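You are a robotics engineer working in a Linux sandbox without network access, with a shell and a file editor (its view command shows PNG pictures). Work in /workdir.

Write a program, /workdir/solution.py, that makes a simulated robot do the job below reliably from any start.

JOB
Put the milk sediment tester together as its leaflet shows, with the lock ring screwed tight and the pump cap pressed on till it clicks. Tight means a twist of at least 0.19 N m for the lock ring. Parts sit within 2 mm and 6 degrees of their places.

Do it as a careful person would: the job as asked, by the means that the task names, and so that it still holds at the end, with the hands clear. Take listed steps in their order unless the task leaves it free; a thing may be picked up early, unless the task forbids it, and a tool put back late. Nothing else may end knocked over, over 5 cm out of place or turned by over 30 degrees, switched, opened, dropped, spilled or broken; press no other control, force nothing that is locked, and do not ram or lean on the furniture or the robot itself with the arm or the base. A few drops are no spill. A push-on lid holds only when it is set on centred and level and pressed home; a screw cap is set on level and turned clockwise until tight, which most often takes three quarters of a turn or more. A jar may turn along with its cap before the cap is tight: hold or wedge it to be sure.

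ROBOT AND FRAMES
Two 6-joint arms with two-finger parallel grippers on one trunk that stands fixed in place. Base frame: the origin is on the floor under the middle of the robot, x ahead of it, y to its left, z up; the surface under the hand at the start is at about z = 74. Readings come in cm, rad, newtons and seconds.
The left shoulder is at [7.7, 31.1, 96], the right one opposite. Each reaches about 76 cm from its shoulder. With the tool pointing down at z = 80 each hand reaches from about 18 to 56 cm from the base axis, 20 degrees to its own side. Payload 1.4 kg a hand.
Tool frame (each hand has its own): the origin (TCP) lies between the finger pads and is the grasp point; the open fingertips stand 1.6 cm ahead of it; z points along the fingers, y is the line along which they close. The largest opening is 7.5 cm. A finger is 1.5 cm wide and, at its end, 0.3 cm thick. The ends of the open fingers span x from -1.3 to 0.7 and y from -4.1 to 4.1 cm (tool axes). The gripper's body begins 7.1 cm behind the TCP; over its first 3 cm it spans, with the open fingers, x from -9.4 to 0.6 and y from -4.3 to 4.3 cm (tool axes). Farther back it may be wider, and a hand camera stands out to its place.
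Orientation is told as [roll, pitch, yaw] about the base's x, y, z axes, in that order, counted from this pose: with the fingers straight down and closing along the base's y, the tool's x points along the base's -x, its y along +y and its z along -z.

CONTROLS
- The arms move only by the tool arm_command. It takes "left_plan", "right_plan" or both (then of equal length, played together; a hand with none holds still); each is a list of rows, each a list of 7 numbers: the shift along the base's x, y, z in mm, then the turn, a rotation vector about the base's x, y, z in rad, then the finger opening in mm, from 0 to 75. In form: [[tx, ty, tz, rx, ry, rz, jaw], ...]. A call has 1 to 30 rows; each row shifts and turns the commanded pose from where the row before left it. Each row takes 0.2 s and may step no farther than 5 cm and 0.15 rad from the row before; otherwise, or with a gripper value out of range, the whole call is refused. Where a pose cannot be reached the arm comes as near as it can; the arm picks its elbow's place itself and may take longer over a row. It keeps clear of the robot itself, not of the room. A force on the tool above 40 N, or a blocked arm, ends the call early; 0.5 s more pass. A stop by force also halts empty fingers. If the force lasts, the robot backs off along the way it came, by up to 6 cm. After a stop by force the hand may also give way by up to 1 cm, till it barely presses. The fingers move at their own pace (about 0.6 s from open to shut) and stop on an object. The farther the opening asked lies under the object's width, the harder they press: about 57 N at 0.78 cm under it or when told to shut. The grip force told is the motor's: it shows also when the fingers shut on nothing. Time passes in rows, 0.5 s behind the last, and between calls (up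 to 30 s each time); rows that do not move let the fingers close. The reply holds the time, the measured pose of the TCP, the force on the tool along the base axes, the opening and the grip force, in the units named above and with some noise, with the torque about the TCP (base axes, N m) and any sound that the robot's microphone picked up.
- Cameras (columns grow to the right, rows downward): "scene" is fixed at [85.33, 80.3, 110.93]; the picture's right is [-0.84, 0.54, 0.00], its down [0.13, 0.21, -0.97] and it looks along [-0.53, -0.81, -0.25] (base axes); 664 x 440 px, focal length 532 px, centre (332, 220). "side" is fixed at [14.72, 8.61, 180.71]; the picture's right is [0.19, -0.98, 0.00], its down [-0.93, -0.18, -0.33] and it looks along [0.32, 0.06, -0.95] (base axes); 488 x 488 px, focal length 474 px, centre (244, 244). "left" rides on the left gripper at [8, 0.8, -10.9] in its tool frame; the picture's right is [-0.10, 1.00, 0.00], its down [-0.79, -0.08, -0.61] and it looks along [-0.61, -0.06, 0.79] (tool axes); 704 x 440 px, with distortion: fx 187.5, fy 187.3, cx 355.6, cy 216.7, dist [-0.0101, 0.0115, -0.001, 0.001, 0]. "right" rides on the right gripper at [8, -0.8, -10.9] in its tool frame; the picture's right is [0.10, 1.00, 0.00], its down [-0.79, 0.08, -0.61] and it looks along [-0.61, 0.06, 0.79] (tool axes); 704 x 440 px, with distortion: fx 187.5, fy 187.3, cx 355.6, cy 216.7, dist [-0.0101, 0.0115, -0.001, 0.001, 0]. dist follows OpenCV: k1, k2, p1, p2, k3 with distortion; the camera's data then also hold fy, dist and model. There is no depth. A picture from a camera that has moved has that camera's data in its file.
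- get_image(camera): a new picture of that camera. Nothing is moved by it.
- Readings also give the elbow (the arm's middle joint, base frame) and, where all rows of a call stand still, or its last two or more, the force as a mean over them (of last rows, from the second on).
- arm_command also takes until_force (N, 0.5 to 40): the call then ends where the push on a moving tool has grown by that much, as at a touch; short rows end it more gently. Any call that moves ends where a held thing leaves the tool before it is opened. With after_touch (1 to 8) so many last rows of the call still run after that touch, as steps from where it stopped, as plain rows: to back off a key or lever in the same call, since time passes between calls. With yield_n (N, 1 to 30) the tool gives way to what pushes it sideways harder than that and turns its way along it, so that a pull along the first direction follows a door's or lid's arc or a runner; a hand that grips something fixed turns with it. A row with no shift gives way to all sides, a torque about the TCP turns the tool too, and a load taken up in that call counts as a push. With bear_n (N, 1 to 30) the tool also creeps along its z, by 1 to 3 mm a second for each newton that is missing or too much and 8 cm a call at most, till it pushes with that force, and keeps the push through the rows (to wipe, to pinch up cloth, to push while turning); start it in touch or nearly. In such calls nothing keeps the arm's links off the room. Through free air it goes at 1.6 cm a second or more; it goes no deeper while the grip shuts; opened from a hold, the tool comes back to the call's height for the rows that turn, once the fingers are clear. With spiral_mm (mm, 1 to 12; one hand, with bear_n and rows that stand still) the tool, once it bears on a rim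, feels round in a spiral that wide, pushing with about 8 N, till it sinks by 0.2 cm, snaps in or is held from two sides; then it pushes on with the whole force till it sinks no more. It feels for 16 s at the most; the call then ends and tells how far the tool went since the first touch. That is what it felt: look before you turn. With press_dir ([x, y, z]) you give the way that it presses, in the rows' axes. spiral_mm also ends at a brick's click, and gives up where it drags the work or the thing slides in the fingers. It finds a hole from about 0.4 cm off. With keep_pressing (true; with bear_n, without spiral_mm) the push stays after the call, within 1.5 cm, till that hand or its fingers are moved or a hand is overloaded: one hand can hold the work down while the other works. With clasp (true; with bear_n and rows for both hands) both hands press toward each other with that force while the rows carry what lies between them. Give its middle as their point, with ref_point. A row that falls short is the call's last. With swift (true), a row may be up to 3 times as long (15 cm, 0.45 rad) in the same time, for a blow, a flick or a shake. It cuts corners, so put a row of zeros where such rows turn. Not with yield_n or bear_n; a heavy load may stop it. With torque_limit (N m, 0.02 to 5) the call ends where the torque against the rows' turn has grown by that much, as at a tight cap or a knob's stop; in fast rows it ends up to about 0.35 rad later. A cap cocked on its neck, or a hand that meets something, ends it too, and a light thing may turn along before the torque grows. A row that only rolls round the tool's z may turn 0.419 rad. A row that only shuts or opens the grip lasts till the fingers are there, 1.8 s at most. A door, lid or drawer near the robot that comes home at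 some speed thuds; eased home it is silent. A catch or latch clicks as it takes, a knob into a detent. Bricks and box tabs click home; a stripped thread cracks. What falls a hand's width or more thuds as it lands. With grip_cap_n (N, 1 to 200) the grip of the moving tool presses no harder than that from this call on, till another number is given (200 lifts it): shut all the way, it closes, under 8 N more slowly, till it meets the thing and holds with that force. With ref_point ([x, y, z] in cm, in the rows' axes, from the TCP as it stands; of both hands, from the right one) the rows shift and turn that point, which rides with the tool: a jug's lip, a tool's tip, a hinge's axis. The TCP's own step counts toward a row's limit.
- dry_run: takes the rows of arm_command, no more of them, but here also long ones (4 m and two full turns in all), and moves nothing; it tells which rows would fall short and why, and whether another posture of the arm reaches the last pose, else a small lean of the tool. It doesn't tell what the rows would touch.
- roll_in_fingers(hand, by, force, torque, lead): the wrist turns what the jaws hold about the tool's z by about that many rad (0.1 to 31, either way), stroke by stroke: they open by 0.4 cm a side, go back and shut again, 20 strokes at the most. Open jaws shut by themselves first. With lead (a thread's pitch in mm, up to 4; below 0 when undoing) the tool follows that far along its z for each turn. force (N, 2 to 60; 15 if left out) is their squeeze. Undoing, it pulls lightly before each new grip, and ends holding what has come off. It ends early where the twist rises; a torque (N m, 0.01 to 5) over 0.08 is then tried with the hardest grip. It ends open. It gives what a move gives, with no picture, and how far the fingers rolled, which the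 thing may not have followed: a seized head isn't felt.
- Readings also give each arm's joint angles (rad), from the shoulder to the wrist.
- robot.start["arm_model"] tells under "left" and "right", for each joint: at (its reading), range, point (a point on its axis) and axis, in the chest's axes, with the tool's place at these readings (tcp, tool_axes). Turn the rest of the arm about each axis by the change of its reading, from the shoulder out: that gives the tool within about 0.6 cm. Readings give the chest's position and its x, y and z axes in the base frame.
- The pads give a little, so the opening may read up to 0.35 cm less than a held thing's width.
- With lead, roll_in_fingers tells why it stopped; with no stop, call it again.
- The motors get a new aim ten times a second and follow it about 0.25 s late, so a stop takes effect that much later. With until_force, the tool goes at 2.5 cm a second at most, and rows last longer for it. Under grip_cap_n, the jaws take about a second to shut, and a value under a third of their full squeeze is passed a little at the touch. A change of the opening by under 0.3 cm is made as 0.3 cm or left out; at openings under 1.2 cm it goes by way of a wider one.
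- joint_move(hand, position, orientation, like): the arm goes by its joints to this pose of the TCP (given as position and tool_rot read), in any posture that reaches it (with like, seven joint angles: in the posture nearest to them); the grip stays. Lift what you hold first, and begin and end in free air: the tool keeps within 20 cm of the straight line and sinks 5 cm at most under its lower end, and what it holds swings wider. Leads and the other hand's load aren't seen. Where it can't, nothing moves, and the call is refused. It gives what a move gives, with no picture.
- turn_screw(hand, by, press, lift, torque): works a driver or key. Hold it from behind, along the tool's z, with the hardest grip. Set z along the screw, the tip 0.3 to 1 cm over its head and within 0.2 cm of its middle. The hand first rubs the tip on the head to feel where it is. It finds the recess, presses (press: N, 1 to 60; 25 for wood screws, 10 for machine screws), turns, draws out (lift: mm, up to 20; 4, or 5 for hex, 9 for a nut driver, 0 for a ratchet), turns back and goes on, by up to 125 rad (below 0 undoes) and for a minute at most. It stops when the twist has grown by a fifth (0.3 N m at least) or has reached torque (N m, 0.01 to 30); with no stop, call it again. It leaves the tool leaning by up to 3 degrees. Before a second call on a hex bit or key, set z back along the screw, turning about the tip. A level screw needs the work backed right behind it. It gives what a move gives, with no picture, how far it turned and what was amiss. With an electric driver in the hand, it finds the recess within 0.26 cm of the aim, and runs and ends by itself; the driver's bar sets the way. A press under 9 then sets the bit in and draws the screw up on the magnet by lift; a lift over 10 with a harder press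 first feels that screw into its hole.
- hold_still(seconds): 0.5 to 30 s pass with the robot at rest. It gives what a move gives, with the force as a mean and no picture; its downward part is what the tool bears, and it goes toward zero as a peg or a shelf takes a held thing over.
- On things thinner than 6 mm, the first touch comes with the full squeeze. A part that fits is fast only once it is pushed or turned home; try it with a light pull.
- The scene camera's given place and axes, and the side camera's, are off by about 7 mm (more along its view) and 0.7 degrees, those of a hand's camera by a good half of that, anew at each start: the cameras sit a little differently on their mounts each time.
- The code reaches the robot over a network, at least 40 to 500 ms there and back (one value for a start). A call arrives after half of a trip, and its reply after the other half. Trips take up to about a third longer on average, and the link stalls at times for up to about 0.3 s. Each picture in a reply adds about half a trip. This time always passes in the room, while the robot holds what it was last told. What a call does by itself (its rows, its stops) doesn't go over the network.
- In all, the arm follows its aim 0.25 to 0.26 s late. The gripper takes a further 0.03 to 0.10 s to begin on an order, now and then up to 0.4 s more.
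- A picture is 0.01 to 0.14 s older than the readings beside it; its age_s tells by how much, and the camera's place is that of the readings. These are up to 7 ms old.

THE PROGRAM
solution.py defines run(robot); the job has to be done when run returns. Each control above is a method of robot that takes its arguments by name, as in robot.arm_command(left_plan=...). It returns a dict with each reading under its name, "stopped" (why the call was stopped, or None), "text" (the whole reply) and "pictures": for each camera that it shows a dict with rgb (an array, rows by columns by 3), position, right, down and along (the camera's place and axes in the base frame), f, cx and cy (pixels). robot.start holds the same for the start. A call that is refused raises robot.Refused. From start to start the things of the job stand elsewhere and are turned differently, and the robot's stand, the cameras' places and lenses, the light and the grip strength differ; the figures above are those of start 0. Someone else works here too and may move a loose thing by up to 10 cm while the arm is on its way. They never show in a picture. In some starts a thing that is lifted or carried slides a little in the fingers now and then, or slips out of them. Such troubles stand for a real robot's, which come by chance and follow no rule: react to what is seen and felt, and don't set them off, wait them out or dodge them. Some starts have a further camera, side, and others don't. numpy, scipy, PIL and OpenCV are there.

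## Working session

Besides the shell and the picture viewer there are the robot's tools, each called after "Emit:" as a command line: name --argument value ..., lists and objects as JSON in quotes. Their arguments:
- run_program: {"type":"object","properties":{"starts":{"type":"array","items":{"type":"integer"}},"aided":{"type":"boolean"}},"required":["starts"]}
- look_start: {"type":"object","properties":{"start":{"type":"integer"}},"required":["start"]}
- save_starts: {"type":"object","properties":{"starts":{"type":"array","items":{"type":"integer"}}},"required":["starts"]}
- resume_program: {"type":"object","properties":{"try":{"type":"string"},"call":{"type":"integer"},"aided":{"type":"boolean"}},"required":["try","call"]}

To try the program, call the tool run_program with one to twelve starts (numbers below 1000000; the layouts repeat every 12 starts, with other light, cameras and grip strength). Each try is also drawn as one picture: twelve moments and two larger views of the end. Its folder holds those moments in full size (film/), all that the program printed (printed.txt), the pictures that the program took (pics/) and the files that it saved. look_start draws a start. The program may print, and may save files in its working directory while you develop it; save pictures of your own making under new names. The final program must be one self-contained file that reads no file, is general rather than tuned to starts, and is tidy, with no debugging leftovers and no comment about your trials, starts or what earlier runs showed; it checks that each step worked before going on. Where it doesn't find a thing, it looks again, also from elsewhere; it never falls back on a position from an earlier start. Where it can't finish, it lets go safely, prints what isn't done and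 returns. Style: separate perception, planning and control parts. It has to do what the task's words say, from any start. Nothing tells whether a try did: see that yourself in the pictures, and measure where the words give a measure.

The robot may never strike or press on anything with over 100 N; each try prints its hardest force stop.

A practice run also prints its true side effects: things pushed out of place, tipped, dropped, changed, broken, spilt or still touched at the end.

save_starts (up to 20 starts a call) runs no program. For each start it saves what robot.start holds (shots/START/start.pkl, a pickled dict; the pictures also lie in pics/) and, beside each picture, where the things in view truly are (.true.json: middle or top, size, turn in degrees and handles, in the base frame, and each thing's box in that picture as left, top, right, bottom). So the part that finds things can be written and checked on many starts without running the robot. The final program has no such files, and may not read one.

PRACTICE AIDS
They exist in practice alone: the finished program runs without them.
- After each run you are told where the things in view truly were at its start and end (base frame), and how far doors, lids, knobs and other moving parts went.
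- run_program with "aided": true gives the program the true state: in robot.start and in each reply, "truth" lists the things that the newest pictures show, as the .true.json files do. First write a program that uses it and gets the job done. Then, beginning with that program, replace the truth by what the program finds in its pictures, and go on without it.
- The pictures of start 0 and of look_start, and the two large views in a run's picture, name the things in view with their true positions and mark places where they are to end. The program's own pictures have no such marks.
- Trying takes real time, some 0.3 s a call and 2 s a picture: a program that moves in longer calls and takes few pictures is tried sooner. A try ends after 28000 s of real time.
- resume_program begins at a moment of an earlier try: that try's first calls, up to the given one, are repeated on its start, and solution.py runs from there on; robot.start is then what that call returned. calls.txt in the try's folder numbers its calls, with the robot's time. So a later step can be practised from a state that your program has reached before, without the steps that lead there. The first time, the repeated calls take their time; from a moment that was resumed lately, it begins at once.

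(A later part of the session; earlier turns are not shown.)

View /workdir/w/a.png

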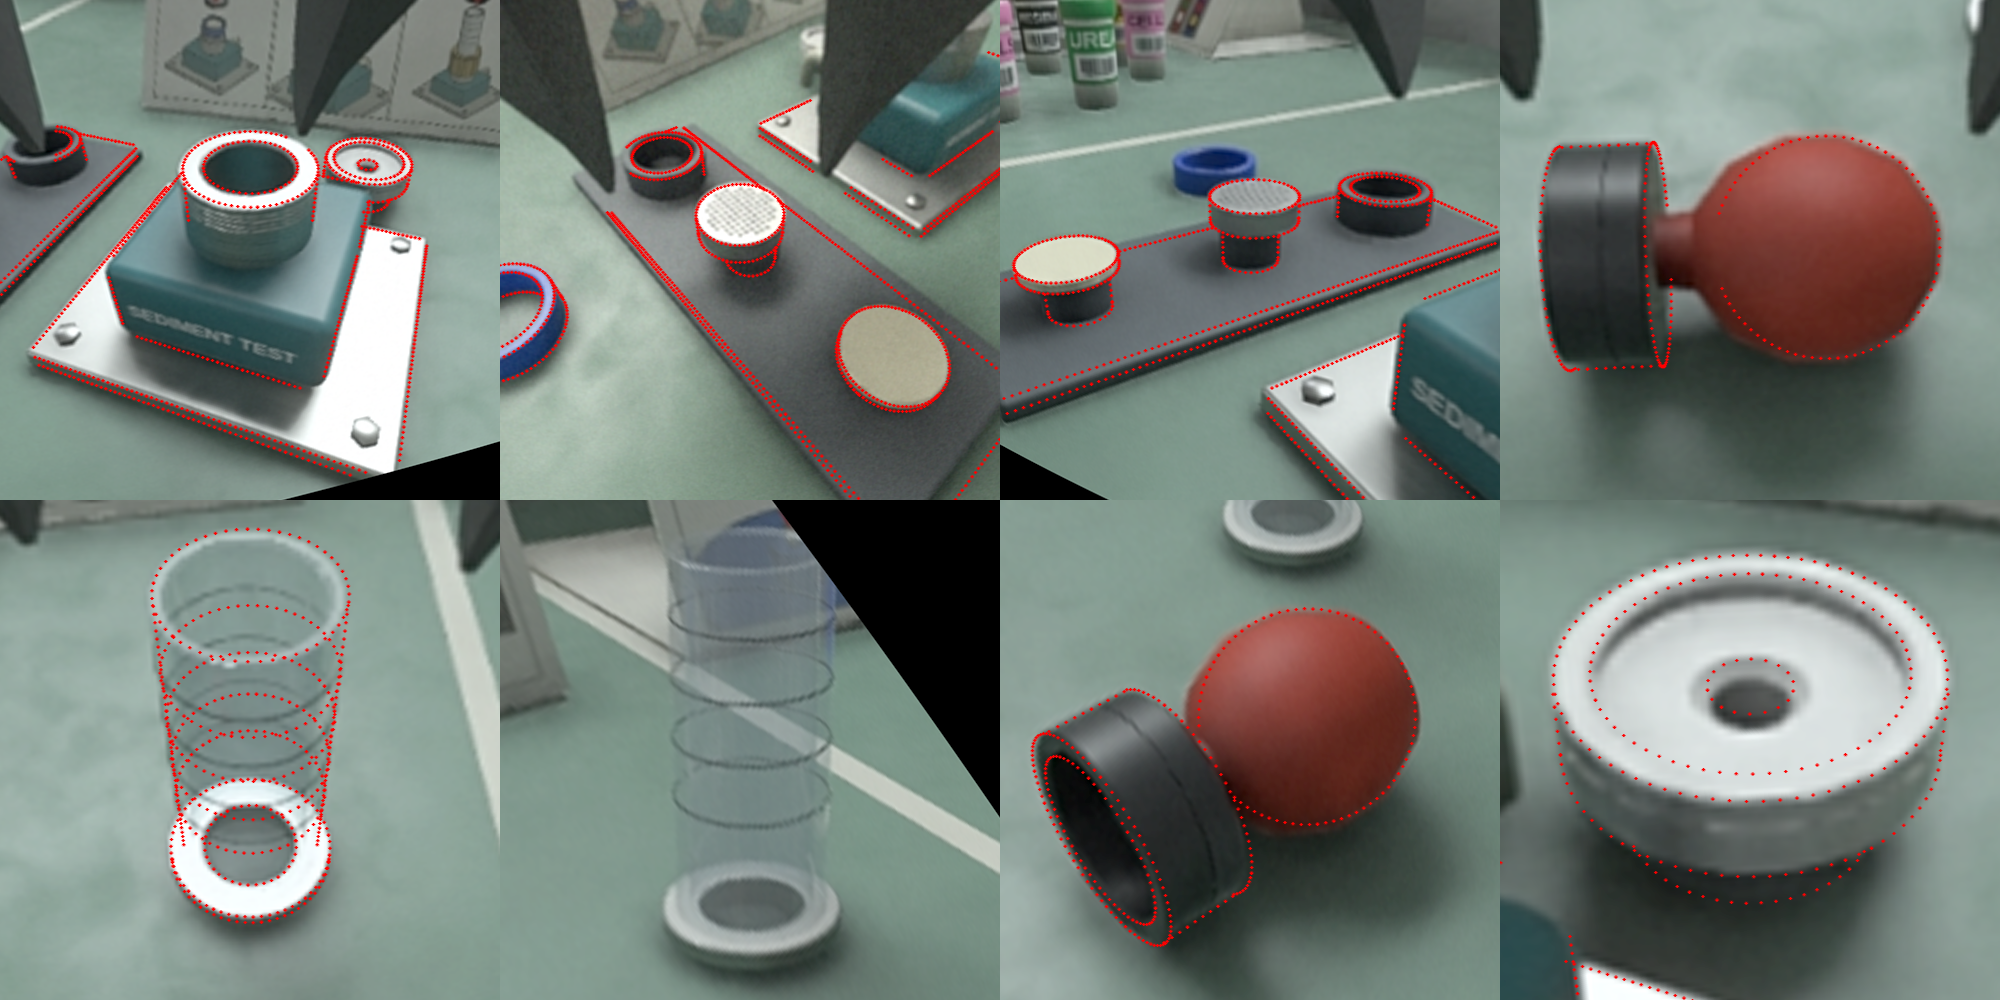

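```bash
cd /workdir; ls -la . src w runs; wc -l src/*.py w/*.py
```

```text
.:
total 36
drwxr-xr-x  8 agent agent 4096 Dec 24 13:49 .
drwxr-xr-x 22 root  root  4096 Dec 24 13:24 ..
drwxr-xr-x  2 agent agent 4096 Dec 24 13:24 pics
drwxr-xr-x  8 agent agent 4096 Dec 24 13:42 runs
drwxr-xr-x 22 agent agent 4096 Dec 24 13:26 shots
-rw-r--r--  1 agent agent 2097 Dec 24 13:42 solution.py
drwxr-xr-x  2 agent agent 4096 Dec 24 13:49 src
drwxr-xr-x  3 agent agent 4096 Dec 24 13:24 start0
drwxr-xr-x  3 agent agent 4096 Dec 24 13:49 w

runs:
total 32
drwxr-xr-x 8 agent agent 4096 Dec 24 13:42 .
drwxr-xr-x 8 agent agent 4096 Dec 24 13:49 ..
drwxr-xr-x 3 agent agent 4096 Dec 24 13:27 002_start5
drwxr-xr-x 4 agent agent 4096 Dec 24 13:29 003_start5
drwxr-xr-x 4 agent agent 4096 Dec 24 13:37 004_start5
drwxr-xr-x 4 agent agent 4096 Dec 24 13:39 005_start5
drwxr-xr-x 4 agent agent 4096 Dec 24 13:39 006_start5
drwxr-xr-x 4 agent agent 4096 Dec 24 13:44 007_start5

src:
total 36
drwxr-xr-x 2 agent agent  4096 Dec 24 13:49 .
drwxr-xr-x 8 agent agent  4096 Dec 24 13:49 ..
-rw-r--r-- 1 agent agent  2848 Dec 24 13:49 a_head.py
-rw-r--r-- 1 agent agent  9387 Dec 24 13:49 b_models.py
-rw-r--r-- 1 agent agent 10296 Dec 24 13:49 c_percept.py

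w:
total 17264
drwxr-xr-x 3 agent agent    4096 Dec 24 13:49 .
drwxr-xr-x 8 agent agent    4096 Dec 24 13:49 ..
drwxr-xr-x 2 agent agent    4096 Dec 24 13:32 __pycache__
-rw-r--r-- 1 agent agent 2021036 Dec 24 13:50 a.png
-rw-r--r-- 1 agent agent 1030324 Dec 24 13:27 b.png
-rw-r--r-- 1 agent agent    2214 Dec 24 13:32 dev.py
-rw-r--r-- 1 agent agent    1763 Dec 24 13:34 fitk.py
-rw-r--r-- 1 agent agent    1593 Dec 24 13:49 geo1.py
-rw-r--r-- 1 agent agent    4194 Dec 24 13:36 kba.py
-rw-r--r-- 1 agent agent    1662 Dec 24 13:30 kin.py
-rw-r--r-- 1 agent agent    2524 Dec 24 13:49 lib.py
-rw-r--r-- 1 agent agent     624 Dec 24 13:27 mont.py
-rw-r--r-- 1 agent agent     850 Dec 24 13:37 ortho.py
-rw-r--r-- 1 agent agent    3291 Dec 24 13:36 reg.py
-rw-r--r-- 1 agent agent 4214186 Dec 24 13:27 right.png
-rw-r--r-- 1 agent agent 5576964 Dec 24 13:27 scene.png
-rw-r--r-- 1 agent agent    5227 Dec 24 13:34 sfm.py
-rw-r--r-- 1 agent agent 4763895 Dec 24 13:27 side.png
  101 src/a_head.py
  193 src/b_models.py
  226 src/c_percept.py
   39 w/dev.py
   33 w/fitk.py
   18 w/geo1.py
   62 w/kba.py
   39 w/kin.py
   41 w/lib.py
   11 w/mont.py
   15 w/ortho.py
   51 w/reg.py
   94 w/sfm.py
  923 total
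```

```bash
cd /workdir; cat src/a_head.py src/b_models.py src/c_percept.py
```

```text
"""Assembles the milk sediment tester with a two-armed robot.

Lengths are in cm and angles in rad, in a frame in which the bench top is level at z = BENCH.

  Models      shapes of the parts, the tester's foot and the gripper
  Perception  self-calibration of the arms, finding the parts, measuring their poses
  Planning    kinematics, clearances, choice of grasps and paths
  Control     guarded moves, picking, fitting, screwing, pressing, and the job's sequence
"""
import itertools

import cv2
import numpy as np
import scipy.sparse as sparse
from scipy.spatial import ConvexHull

BENCH = 74.0
HANDS = ("left", "right")
UP = np.array([0.0, 0.0, 1.0])
TOOL_DOWN = np.diag([-1.0, 1.0, -1.0])
deg = np.radians
norm = np.linalg.norm


def unit(v):
    return v / np.maximum(norm(v, axis=-1, keepdims=True), 1e-12)


def rot(vector):
    return cv2.Rodrigues(np.asarray(vector, float))[0]


def rot_vector(R):
    v = np.array([R[2, 1] - R[1, 2], R[0, 2] - R[2, 0], R[1, 0] - R[0, 1]]) / 2
    s, c = norm(v), (np.trace(R) - 1) / 2
    if c < -0.99:
        return cv2.Rodrigues(R)[0].ravel()
    return v * (np.arctan2(s, c) / s if s > 1e-9 else 1.0)


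def rot_between(a, b):
    """The least rotation that takes the unit vector a to b."""
    v = np.cross(a, b)
    if norm(v) < 1e-9:
        return np.eye(3) if a @ b > 0 else rot(np.pi * unit(np.cross(a, [0.3, 1.0, 0.1])))
    return rot(unit(v) * np.arctan2(norm(v), a @ b))


def angle_between(a, b):
    return np.arctan2(norm(np.cross(a, b)), a @ b)


def orthonormal(M):
    u, _, vt = np.linalg.svd(M)
    return u @ vt


def heading_of(angle):
    return np.array([np.cos(angle), np.sin(angle), 0.0])


def tool_axes(heading, tilt):
    """Tool axes with the fingers leaning from straight down by tilt, toward heading."""
    return rot(UP * heading) @ rot([0, -tilt, 0]) @ TOOL_DOWN


class Pose:
    """A rigid transform."""

    def __init__(self, p=(0, 0, 0), R=np.eye(3)):
        self.p, self.R = np.array(p, float), np.array(R, float)

    def __matmul__(self, other):
        return Pose(self.p + self.R @ other.p, self.R @ other.R)

    @property
    def inverse(self):
        return Pose(-self.p @ self.R, self.R.T)

    @property
    def axis(self):
        return self.R[:, 2]

    def apply(self, X):
        return np.asarray(X) @ self.R.T + self.p

    def local(self, X):
        return (np.asarray(X) - self.p) @ self.R

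    def shifted(self, shift):
        return Pose(self.p + shift, self.R)

    def turned(self, R, about):
        return Pose(about + R @ (self.p - about), R @ self.R)

    def stepped(self, step):
        return Pose(self.p + step[:3], rot(step[3:]) @ self.R)

    def minus(self, other):
        """The step (shift, rotation vector) that leads from other to this pose."""
        return np.r_[self.p - other.p, rot_vector(self.R @ other.R.T)]


# ======================================================================================
# Models
# ======================================================================================

STEP, DARK_LINE = 0, 1  # kinds of edges in a picture


def edge_rows(points, tangents, kind=STEP, weight=1.0, label=0):
    """Edge samples as rows of point, tangent, kind, weight and label."""
    n = len(points)
    return np.c_[points, np.broadcast_to(tangents, (n, 3)), np.tile([kind, weight, label], (n, 1))]


def line_edge(a, b, spacing, **how):
    a, b = np.asarray(a, float), np.asarray(b, float)
    n = max(2, int(norm(b - a) / spacing))
    return edge_rows(a + (b - a) * ((np.arange(n) + 0.5) / n)[:, None], unit(b - a), **how)


def circle_edge(centre, u, v, radius, spacing, **how):
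    n = int(np.clip(2 * np.pi * radius / spacing, 10, 120))
    t = (np.arange(n) * 2 * np.pi / n)[:, None]
    return edge_rows(centre + radius * (np.cos(t) * u + np.sin(t) * v), np.cos(t) * v - np.sin(t) * u, **how)


def grazing_normals(eye, point, direction, radius):
    """Normals of a cylinder along its two outlines, as seen from the eye."""
    d = eye - point
    d = d - (d @ direction) * direction
    c = radius / max(norm(d), 1e-9)
    if c >= 1:
        return []
    u = unit(d)
    return [c * u + s * np.sqrt(1 - c * c) * np.cross(direction, u) for s in (1, -1)]


class Convex:
    """A convex solid that may hide things from a camera."""

    def __init__(self, corners):
        self.planes = np.unique(ConvexHull(corners).equations.round(6), axis=0)

    def hides(self, X, eye, margin=0.0):
        start = X @ self.planes[:, :3].T + self.planes[:, 3] - margin
        rate = (eye - X) @ self.planes[:, :3].T
        t = -start / np.where(np.abs(rate) < 1e-9, 1e-9, rate)
        enter = np.where(rate < 0, t, 0).max(1).clip(min=0)
        leave = np.where(rate >= 0, t, 1).min(1).clip(max=1)
        return enter < leave


def box_corners(low, high):
    return np.array(list(itertools.product(*zip(low, high))), float)


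class Turned:
    """A body of revolution about its z axis, with its foot at z = 0.

    outline: its opaque cross-section as (r, z) corners; circles: (r, z, weight) of its rims;
    walls: (r, z0, z1, weight) of its outer walls; marks: (r, z) of printed rings; ball: (r, z).
    """
    CELL = 0.025

    def __init__(self, outline, circles, walls, marks=(), ball=None):
        self.outline, self.circles, self.walls = np.array(outline, float), circles, walls
        self.marks, self.ball = marks, ball
        self.radius = self.outline[:, 0].max()
        self.height = max(self.outline[:, 1].max(), max(w[2] for w in walls), sum(ball or (0,)))
        grid = np.zeros((int(self.height / self.CELL) + 6, int(self.radius / self.CELL) + 6), np.uint8)
        cv2.fillPoly(grid, [np.round(self.outline / self.CELL + [0, 2]).astype(np.int32)], 1)
        if ball:
            cv2.circle(grid, (0, round(ball[1] / self.CELL) + 2), round(ball[0] / self.CELL), 1, -1)
        self.solid = cv2.erode(grid, np.ones((3, 3), np.uint8)).astype(bool)

    def hides(self, X, eye):
        centre, reach = UP * self.height / 2, np.hypot(self.radius, self.height / 2)
        ray = unit(eye - X)
        middle = ((centre - X) * ray).sum(1)
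        half = np.sqrt((reach ** 2 - ((centre - X) ** 2).sum(1) + middle ** 2).clip(min=0))
        near, far = (middle - half).clip(min=0.06), np.minimum(middle + half, norm(eye - X, axis=1))
        hidden, test = np.zeros(len(X), bool), np.flatnonzero(far > near)
        if len(test):
            t = near[test, None] + (far - near)[test, None] * np.linspace(0, 1, 48) ** 1.5
            P = X[test, None] + t[..., None] * ray[test, None]
            i = np.round(P[..., 2] / self.CELL + 2).astype(int).clip(0, self.solid.shape[0] - 1)
            j = np.round(np.hypot(P[..., 0], P[..., 1]) / self.CELL).astype(int).clip(0, self.solid.shape[1] - 1)
            hidden[test] = self.solid[i, j].any(1)
        return hidden

    def edges(self, eye, spacing):
        ex, ey = np.eye(3)[:2]
        rows = [circle_edge(UP * z, ex, ey, r, spacing, weight=w, label=k) for k, (r, z, w) in enumerate(self.circles)]
        rows += [circle_edge(UP * z, ex, ey, r, spacing, kind=DARK_LINE, label=20 + k) for k, (r, z) in enumerate(self.marks)]
        for k, (r, z0, z1, w) in enumerate(self.walls):
            rows += [line_edge(r * n + UP * z0, r * n + UP * z1, spacing, weight=w, label=40 + k)
                     for n in grazing_normals(eye, np.zeros(3), UP, r)]
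        if self.ball:
            r, centre = self.ball[0], UP * self.ball[1]
            c, R = min(r / norm(eye - centre), 0.99), rot_between(UP, unit(eye - centre))
            rows.append(circle_edge(centre + c * r * R[:, 2], R[:, 0], R[:, 1], r * np.sqrt(1 - c * c), spacing, label=60))
        rows = np.vstack(rows)
        return rows[~self.hides(rows[:, :3], eye)]


class Block:
    """A box with rounded edges, standing on z = 0, centred on the z axis."""

    def __init__(self, size, rounding, creases, foot=1.0):
        self.half, self.rounding, self.creases, self.foot = np.array(size) / 2, rounding, creases, foot
        self.centre = UP * size[2] / 2
        inner = self.half - 0.3 * rounding - 0.03
        self.solid = Convex(box_corners(self.centre - inner, self.centre + inner))

    def hides(self, X, eye):
        return self.solid.hides(X, eye)

    def edges(self, eye, spacing):
        rows, core, axes = [], self.half - self.rounding, np.eye(3)
        for k, si, sj in itertools.product(range(3), (1, -1), (1, -1)):
            a, b, along = si * axes[(k + 1) % 3], sj * axes[(k + 2) % 3], axes[k]
            middle = self.centre + (a + b) * core
            normals = [n for n in grazing_normals(eye, middle, along, self.rounding) if n @ a >= 0 and n @ b >= 0]
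            weight = self.foot if (a + b)[2] < 0 else 1.0
            label = k + 3 * int((a + b)[2] < 0)
            if not normals and self.creases and min((eye - middle) @ a, (eye - middle) @ b) > 0:
                normals, weight, label = [unit(a + b)], self.creases, label + 6
            for n in normals:
                point, length = middle + self.rounding * n, core[k] - 0.2
                if length > 0.3:
                    rows.append(line_edge(point - length * along, point + length * along, spacing, weight=weight, label=label))
        return np.vstack(rows) if rows else np.zeros((0, 9))


class Group:
    """Several shapes, each at its own offset."""

    def __init__(self, *members):
        self.members = [(shape, np.array(offset, float)) for shape, offset in members]

    def hides(self, X, eye, but=None):
        hidden = np.zeros(len(X), bool)
        for k, (shape, offset) in enumerate(self.members):
            if k != but:
                hidden |= shape.hides(X - offset, eye - offset)
        return hidden

    def edges(self, eye, spacing):
        parts = []
        for k, (shape, offset) in enumerate(self.members):
            rows = shape.edges(eye - offset, spacing)
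            rows[:, :3] += offset
            rows[:, 8] += 100 * k
            parts.append(rows[~self.hides(rows[:, :3], eye, but=k)])
        return np.vstack(parts)


def tube(inner, outer, height):
    return [(inner, 0), (outer, 0), (outer, height), (inner, height)]


def plain_disc(radius, height, foot=0.6):
    return Turned(tube(0, radius, height), [(radius, height, 1), (radius, 0, foot)], [(radius, 0, height, 1)])


# The tester's foot, with x toward the leaflet, and the tray that stands beside it.
NECK_TOP = 7.0
NECK = Turned(tube(1.6, 2.3, 2.4), [(2.3, 2.4, 1), (1.6, 2.4, 1)], [(2.3, 0.2, 2.2, 0.7)])
FOOT = Group((Block((12, 14, 0.6), 0.08, 0.6, 0.5), (0, 0, 0)),
             (Block((8, 8, 4), 0.4, 0, 0.7), (0, 0, 0.6)),
             (NECK, (0, 0, 4.6)))
POST = Turned(tube(0, 1.1, 1.6), [(1.1, 0, 0.3)], [(1.1, 0, 1.6, 0.7)])
CUP = Turned(tube(1.5, 2.0, 1.6), [(2.0, 1.6, 0.5), (1.5, 1.6, 0.7)], [(2.0, 0, 1.6, 0.7)])
TRAY = Group((Block((22, 7, 0.6), 0.08, 0.5, 0.7), (0, 0, 0)),
             (POST, (-7, 0, 0.6)), (POST, (0, 0, 0.6)), (CUP, (7, 0, 0.6)))
TRAY_BESIDE_FOOT = Pose((-2, 14, 0))
TRAY_TOP, POST_TOP = 0.6, 2.2

INSERT = Turned([(0.5, 0), (1.55, 0), (1.55, 1.2), (2.25, 1.2), (2.25, 2.3), (1.8, 2.3), (1.8, 2.0), (0.5, 2.0)],
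                [(2.23, 2.3, 1), (1.82, 2.3, 0.7), (2.25, 1.2, 1), (1.55, 0, 0.7), (0.5, 2.0, 0.5), (0.5, 0, 0.5)],
                [(2.25, 1.2, 2.3, 1), (1.55, 0, 1.2, 1)])
SIEVE = plain_disc(1.75, 1.0)
SEAL = Turned(tube(1.8, 2.25, 1.4), [(2.25, 1.4, 1), (1.8, 1.4, 0.7), (2.25, 0, 1), (1.8, 0, 1)], [(2.25, 0, 1.4, 1)])
PAD = plain_disc(1.7, 0.4, foot=1.0)
BARREL = Turned([(1.3, 0), (1.65, 0), (1.65, 0.3), (2.25, 0.3), (2.25, 0.65), (1.3, 0.65)],
                [(2.25, 0.65, 1), (1.3, 0.65, 0.7), (2.25, 0.3, 0.7), (1.65, 0, 0.5), (1.87, 10, 0.7)],
                [(2.25, 0.3, 0.65, 1), (1.87, 1.0, 10, 0.7)],
                marks=[(1.9, 3.4), (1.9, 4.9), (1.9, 6.4), (1.9, 7.9)])
LOCK = Turned([(2.4, 0), (2.87, 0), (2.87, 4.5), (2.0, 4.5), (2.0, 4.0), (2.4, 4.0)],
              [(2.83, 4.5, 1), (2.0, 4.5, 1), (2.87, 0, 1), (2.4, 0, 0.5)], [(2.87, 0, 4.3, 1)])
CAP = Turned([(1.95, 0), (2.45, 0), (2.45, 2.0), (0.8, 2.0), (0.8, 3.5), (0, 3.5), (0, 1.5), (1.95, 1.5)],
             [(2.45, 0, 1), (2.45, 2.0, 1), (1.95, 0, 0.4)], [(2.45, 0, 2.0, 1)], ball=(2.45, 5.65))


# ======================================================================================
# Perception: pictures and the fitting of shapes to their edges
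# ======================================================================================

class Estimate:
    """A pose to be refined, with what was believed of it before."""
    size = 6

    def __init__(self, pose):
        self.pose, self.prior, self.information = pose, None, None

    def believe(self, shift, turn, pose=None):
        """Take pose (else the present one) as a prior, with these deviations per world axis."""
        self.prior = pose or self.pose
        self.information = np.diag(np.r_[np.broadcast_to(shift, 3), np.broadcast_to(turn, 3)] ** -2.0)
        return self

    def error(self):
        return self.pose.minus(self.prior)

    def step(self, delta):
        self.pose = self.pose.stepped(delta)


class Body(Estimate):
    def __init__(self, shape, pose):
        super().__init__(pose)
        self.shape = shape

    def hides(self, X, eye):
        return self.shape.hides(self.pose.local(X), self.pose.local(eye))


class View(Estimate):
    """A picture with the pose of its camera (x right, y down, z along)."""

    def __init__(self, picture):
        axes = orthonormal(np.array([picture["right"], picture["down"], picture["along"]], float).T)
        super().__init__(Pose(picture["position"], axes))
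        self.told = self.pose
        self.rgb = np.ascontiguousarray(picture["rgb"], np.uint8)
        self.focal = np.array([picture["f"], picture.get("fy", picture["f"])], float)
        self.centre = np.array([picture["cx"], picture["cy"]], float)
        self.dist = np.array(picture.get("dist", np.zeros(5)), float)
        self.blockers = []
        self._image = self._field = None

    @property
    def image(self):
        if self._image is None:
            self._image = self.rgb.astype(np.float32)
        return self._image

    def project(self, X):
        P = self.pose.local(X)
        z = np.maximum(P[..., 2], 0.05)
        x, y = P[..., 0] / z, P[..., 1] / z
        k1, k2, p1, p2, k3 = self.dist
        r2 = np.minimum(x * x + y * y, 5.0)
        k = 1 + r2 * (k1 + r2 * (k2 + r2 * k3))
        u = x * k + 2 * p1 * x * y + p2 * (r2 + 2 * x * x)
        v = y * k + 2 * p2 * x * y + p1 * (r2 + 2 * y * y)
        return np.stack([u, v], -1) * self.focal + self.centre

    def normalised(self, pixels):
        K = np.array([[self.focal[0], 0, self.centre[0]], [0, self.focal[1], self.centre[1]], [0, 0, 1]])
        points = np.asarray(pixels, float).reshape(-1, 1, 2)
        return cv2.undistortPointsIter(points, K, self.dist, None, None, (3, 30, 1e-9)).reshape(-1, 2)

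    def frames(self, X, border=4):
        uv, (rows, columns) = self.project(X), self.rgb.shape[:2]
        inside = (uv > border).all(-1) & (uv < [columns - 1 - border, rows - 1 - border]).all(-1)
        return inside & (self.pose.local(X)[..., 2] > 1.0)

    def sees(self, X, scene=()):
        """Which points lie in the picture and are hidden neither by a hand nor by the scene."""
        seen = self.frames(X)
        for thing in [*self.blockers, *scene]:
            if seen.any():
                seen[seen] = ~thing.hides(X[seen], self.pose.p)
        return seen

    def pixel_size(self, X):
        return max(self.pose.local(X)[2], 0.4 * norm(X - self.pose.p)) / self.focal[0]

    def sample(self, uv, image=None, method=cv2.INTER_CUBIC):
        image = self.image if image is None else image
        flat = uv.reshape(-1, 2).clip(-99, 9999).astype(np.float32)
        grid = np.r_[flat, np.zeros((-len(flat) % 256, 2), np.float32)].reshape(-1, 256, 2)
        values = cv2.remap(image, grid, None, method, borderMode=cv2.BORDER_REPLICATE)
        return values.reshape(grid.shape[0] * 256, -1)[:len(flat)].reshape(*uv.shape[:-1], -1)

    @property
    def field(self):
        if self._field is None:
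            self._field = edge_field(self.image, 0.9)
        return self._field


def edge_field(image, blur, faint=0.16):
    """Per pixel the direction of the edge as (cos 2a, sin 2a), fading to zero where there is none."""
    smooth = cv2.GaussianBlur(np.sqrt(image.clip(min=0) + 10), (0, 0), blur)
    gx, gy = cv2.Sobel(smooth, -1, 1, 0, scale=0.125), cv2.Sobel(smooth, -1, 0, 1, scale=0.125)
    xx, yy, xy = (gx * gx).sum(2), (gy * gy).sum(2), (gx * gy).sum(2)
    energy = xx + yy + 1e-9
    gain = 1 / (energy + faint * np.sqrt(energy) + faint ** 2 / 2)
    return np.dstack([(xx - yy) * gain, 2 * xy * gain])


class Outline:
    """The edges of a body that a view should show."""

    def __init__(self, view, body, scene=(), spacing=2.0):
        eye = body.pose.local(view.pose.p)
        rows = body.shape.edges(eye, spacing * view.pixel_size(body.pose.p))
        if len(rows):
            rows = rows[view.sees(body.pose.apply(rows[:, :3]), [b for b in scene if b is not body])]
        self.view, self.body = view, body
        self.points, self.tangents, self.kind, self.weight, self.label = rows[:, :3], rows[:, 3:6], *rows[:, 6:].T

    def place(self):
        """The samples in the world, their pixels and their normals in the picture."""
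        X = self.body.pose.apply(self.points)
        uv = self.view.project(X)
        t = unit(self.view.project(X + 0.01 * self.tangents @ self.body.pose.R.T) - uv)
        return X, uv, np.c_[t[:, 1], -t[:, 0]]

    def support(self, shifts=None):
        """Sum of the picture's agreement with the samples, for each shift of the body, and its most."""
        shifts = np.zeros((1, 3)) if shifts is None else shifts
        if not len(self.points):
            return np.zeros(len(shifts)), 0.0
        X, _, n = self.place()
        field = self.view.sample(self.view.project(X + shifts[:, None]), self.view.field, cv2.INTER_LINEAR)
        wanted = np.c_[n[:, 0] ** 2 - n[:, 1] ** 2, 2 * n[:, 0] * n[:, 1]] * self.weight[:, None]
        return (field * wanted).sum((1, 2)), self.weight.sum()

    def search(self, reach):
        """Look across each sample, up to reach pixels, for the picture's edge."""
        _, uv, n = self.place()
        s = np.arange(-reach - 3.0, reach + 3.01, 0.5)
        along = np.c_[-n[:, 1], n[:, 0]]
        pixels = uv[:, None, None] + s[:, None, None] * n[:, None, None] + np.array([-1, 0, 1])[:, None] * along[:, None, None]
        profile = self.view.sample(pixels).mean(2)
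        x = np.arange(-4, 5) * 0.5
        bell = np.exp(-x * x / (2 * 0.65 ** 2))
        slope = x * bell / (x * x * bell).sum()
        trough = (x * x - (x * x * bell).sum() / bell.sum()) * bell
        windows = np.lib.stride_tricks.sliding_window_view(profile, 9, axis=1)
        response = np.where(self.kind[:, None] == DARK_LINE,
                            (windows.mean(2) @ (4 * trough / np.abs(trough).sum())).clip(min=0),
                            norm(windows @ slope, axis=2))
        s, before, here, after = s[5:-5], response[:, :-2], response[:, 1:-1], response[:, 2:]
        peak = (here >= before) & (here > after)
        merit = peak * np.sqrt(here) * np.exp(-0.5 * (s / (0.6 * reach + 0.3)) ** 2)
        i, k = np.arange(len(uv)), merit.argmax(1)
        bend = np.minimum(before[i, k] - 2 * here[i, k] + after[i, k], -1e-6)
        offset = s[k] + 0.25 * ((before[i, k] - after[i, k]) / bend).clip(-1, 1)
        strength = here[i, k] * peak[i, k]
        self.found = uv + offset[:, None] * n
        self.trust = self.weight * strength ** 2 / (strength ** 2 + 9.0 ** 2)
        self.scale = 0.3 * reach + 0.05

    def misses(self):
        _, uv, n = self.place()
        return ((self.found - uv) * n).sum(1)

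    def linearise(self):
        X, uv, n = self.place()
        miss = ((self.found - uv) * n).sum(1)
        a = np.stack([((self.view.project(X + 0.01 * e) - uv) * n).sum(1) for e in np.eye(3)], 1) / 0.01
        w = np.sqrt(self.trust / (1 + (miss / self.scale) ** 2) ** 2) / 0.6
        J = np.c_[a, np.cross(X - self.body.pose.p, a), -a, -np.cross(X - self.view.pose.p, a)] * w[:, None]
        return [self.body, self.view], J.T @ J, -J.T @ (miss * w)


def solve_step(free, factors):
    """One Gauss-Newton step on the free estimates; gives the covariance of each."""
    ends = np.cumsum([e.size for e in free])
    span = {id(e): np.arange(end - e.size, end) for e, end in zip(free, ends)}
    H, g = 1e-4 * np.eye(ends[-1]), np.zeros(ends[-1])
    for e in free:
        if e.information is not None:
            H[np.ix_(span[id(e)], span[id(e)])] += e.information
            g[span[id(e)]] += e.information @ e.error()
    for factor in factors:
        members, Hf, gf = factor.linearise()
        index = np.concatenate([span.get(id(e), np.full(e.size, -1)) for e in members])
        own = np.flatnonzero(index >= 0)
        H[np.ix_(index[own], index[own])] += Hf[np.ix_(own, own)]
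        g[index[own]] += gf[own]
    covariance = np.linalg.inv(H)
    delta = -covariance @ g
    for e in free:
        e.step(delta[span[id(e)]])
        e.covariance = covariance[np.ix_(span[id(e)], span[id(e)])]


def fit(views, bodies, free, reaches=(3, 2, 1.5), scene=(), factors=()):
    """Move the free views and bodies until the bodies' edges lie on those in the pictures."""
    scene = [*bodies, *(b for b in scene if b not in bodies)]
    outlines = []
    for k, reach in enumerate(reaches):
        if k == 0 or reaches[k - 1] > 2:
            outlines = [Outline(v, b, scene) for v in views for b in bodies]
            outlines = [o for o in outlines if len(o.points) > 3]
        for outline in outlines:
            outline.search(reach)
        for _ in range(3):
            solve_step(free, [*outlines, *factors])
    return outlines


def agreement(views, body, scene=(), shifts=None):
    """How well the pictures bear out a body's edges (about 0 to 0.8), and on how many samples."""
    results = [Outline(v, body, scene, 3.0).support(shifts) for v in views]
    count = sum(r[1] for r in results)
    score = sum(r[0] for r in results) / (count + 5.0)
    return (score[0] if shifts is None else score), count


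def lattice(reach, step, axes=np.eye(3)):
    ticks = np.arange(-round(reach / step), round(reach / step) + 1) * step
    return np.array(list(itertools.product(ticks, repeat=len(axes)))) @ np.asarray(axes)
```

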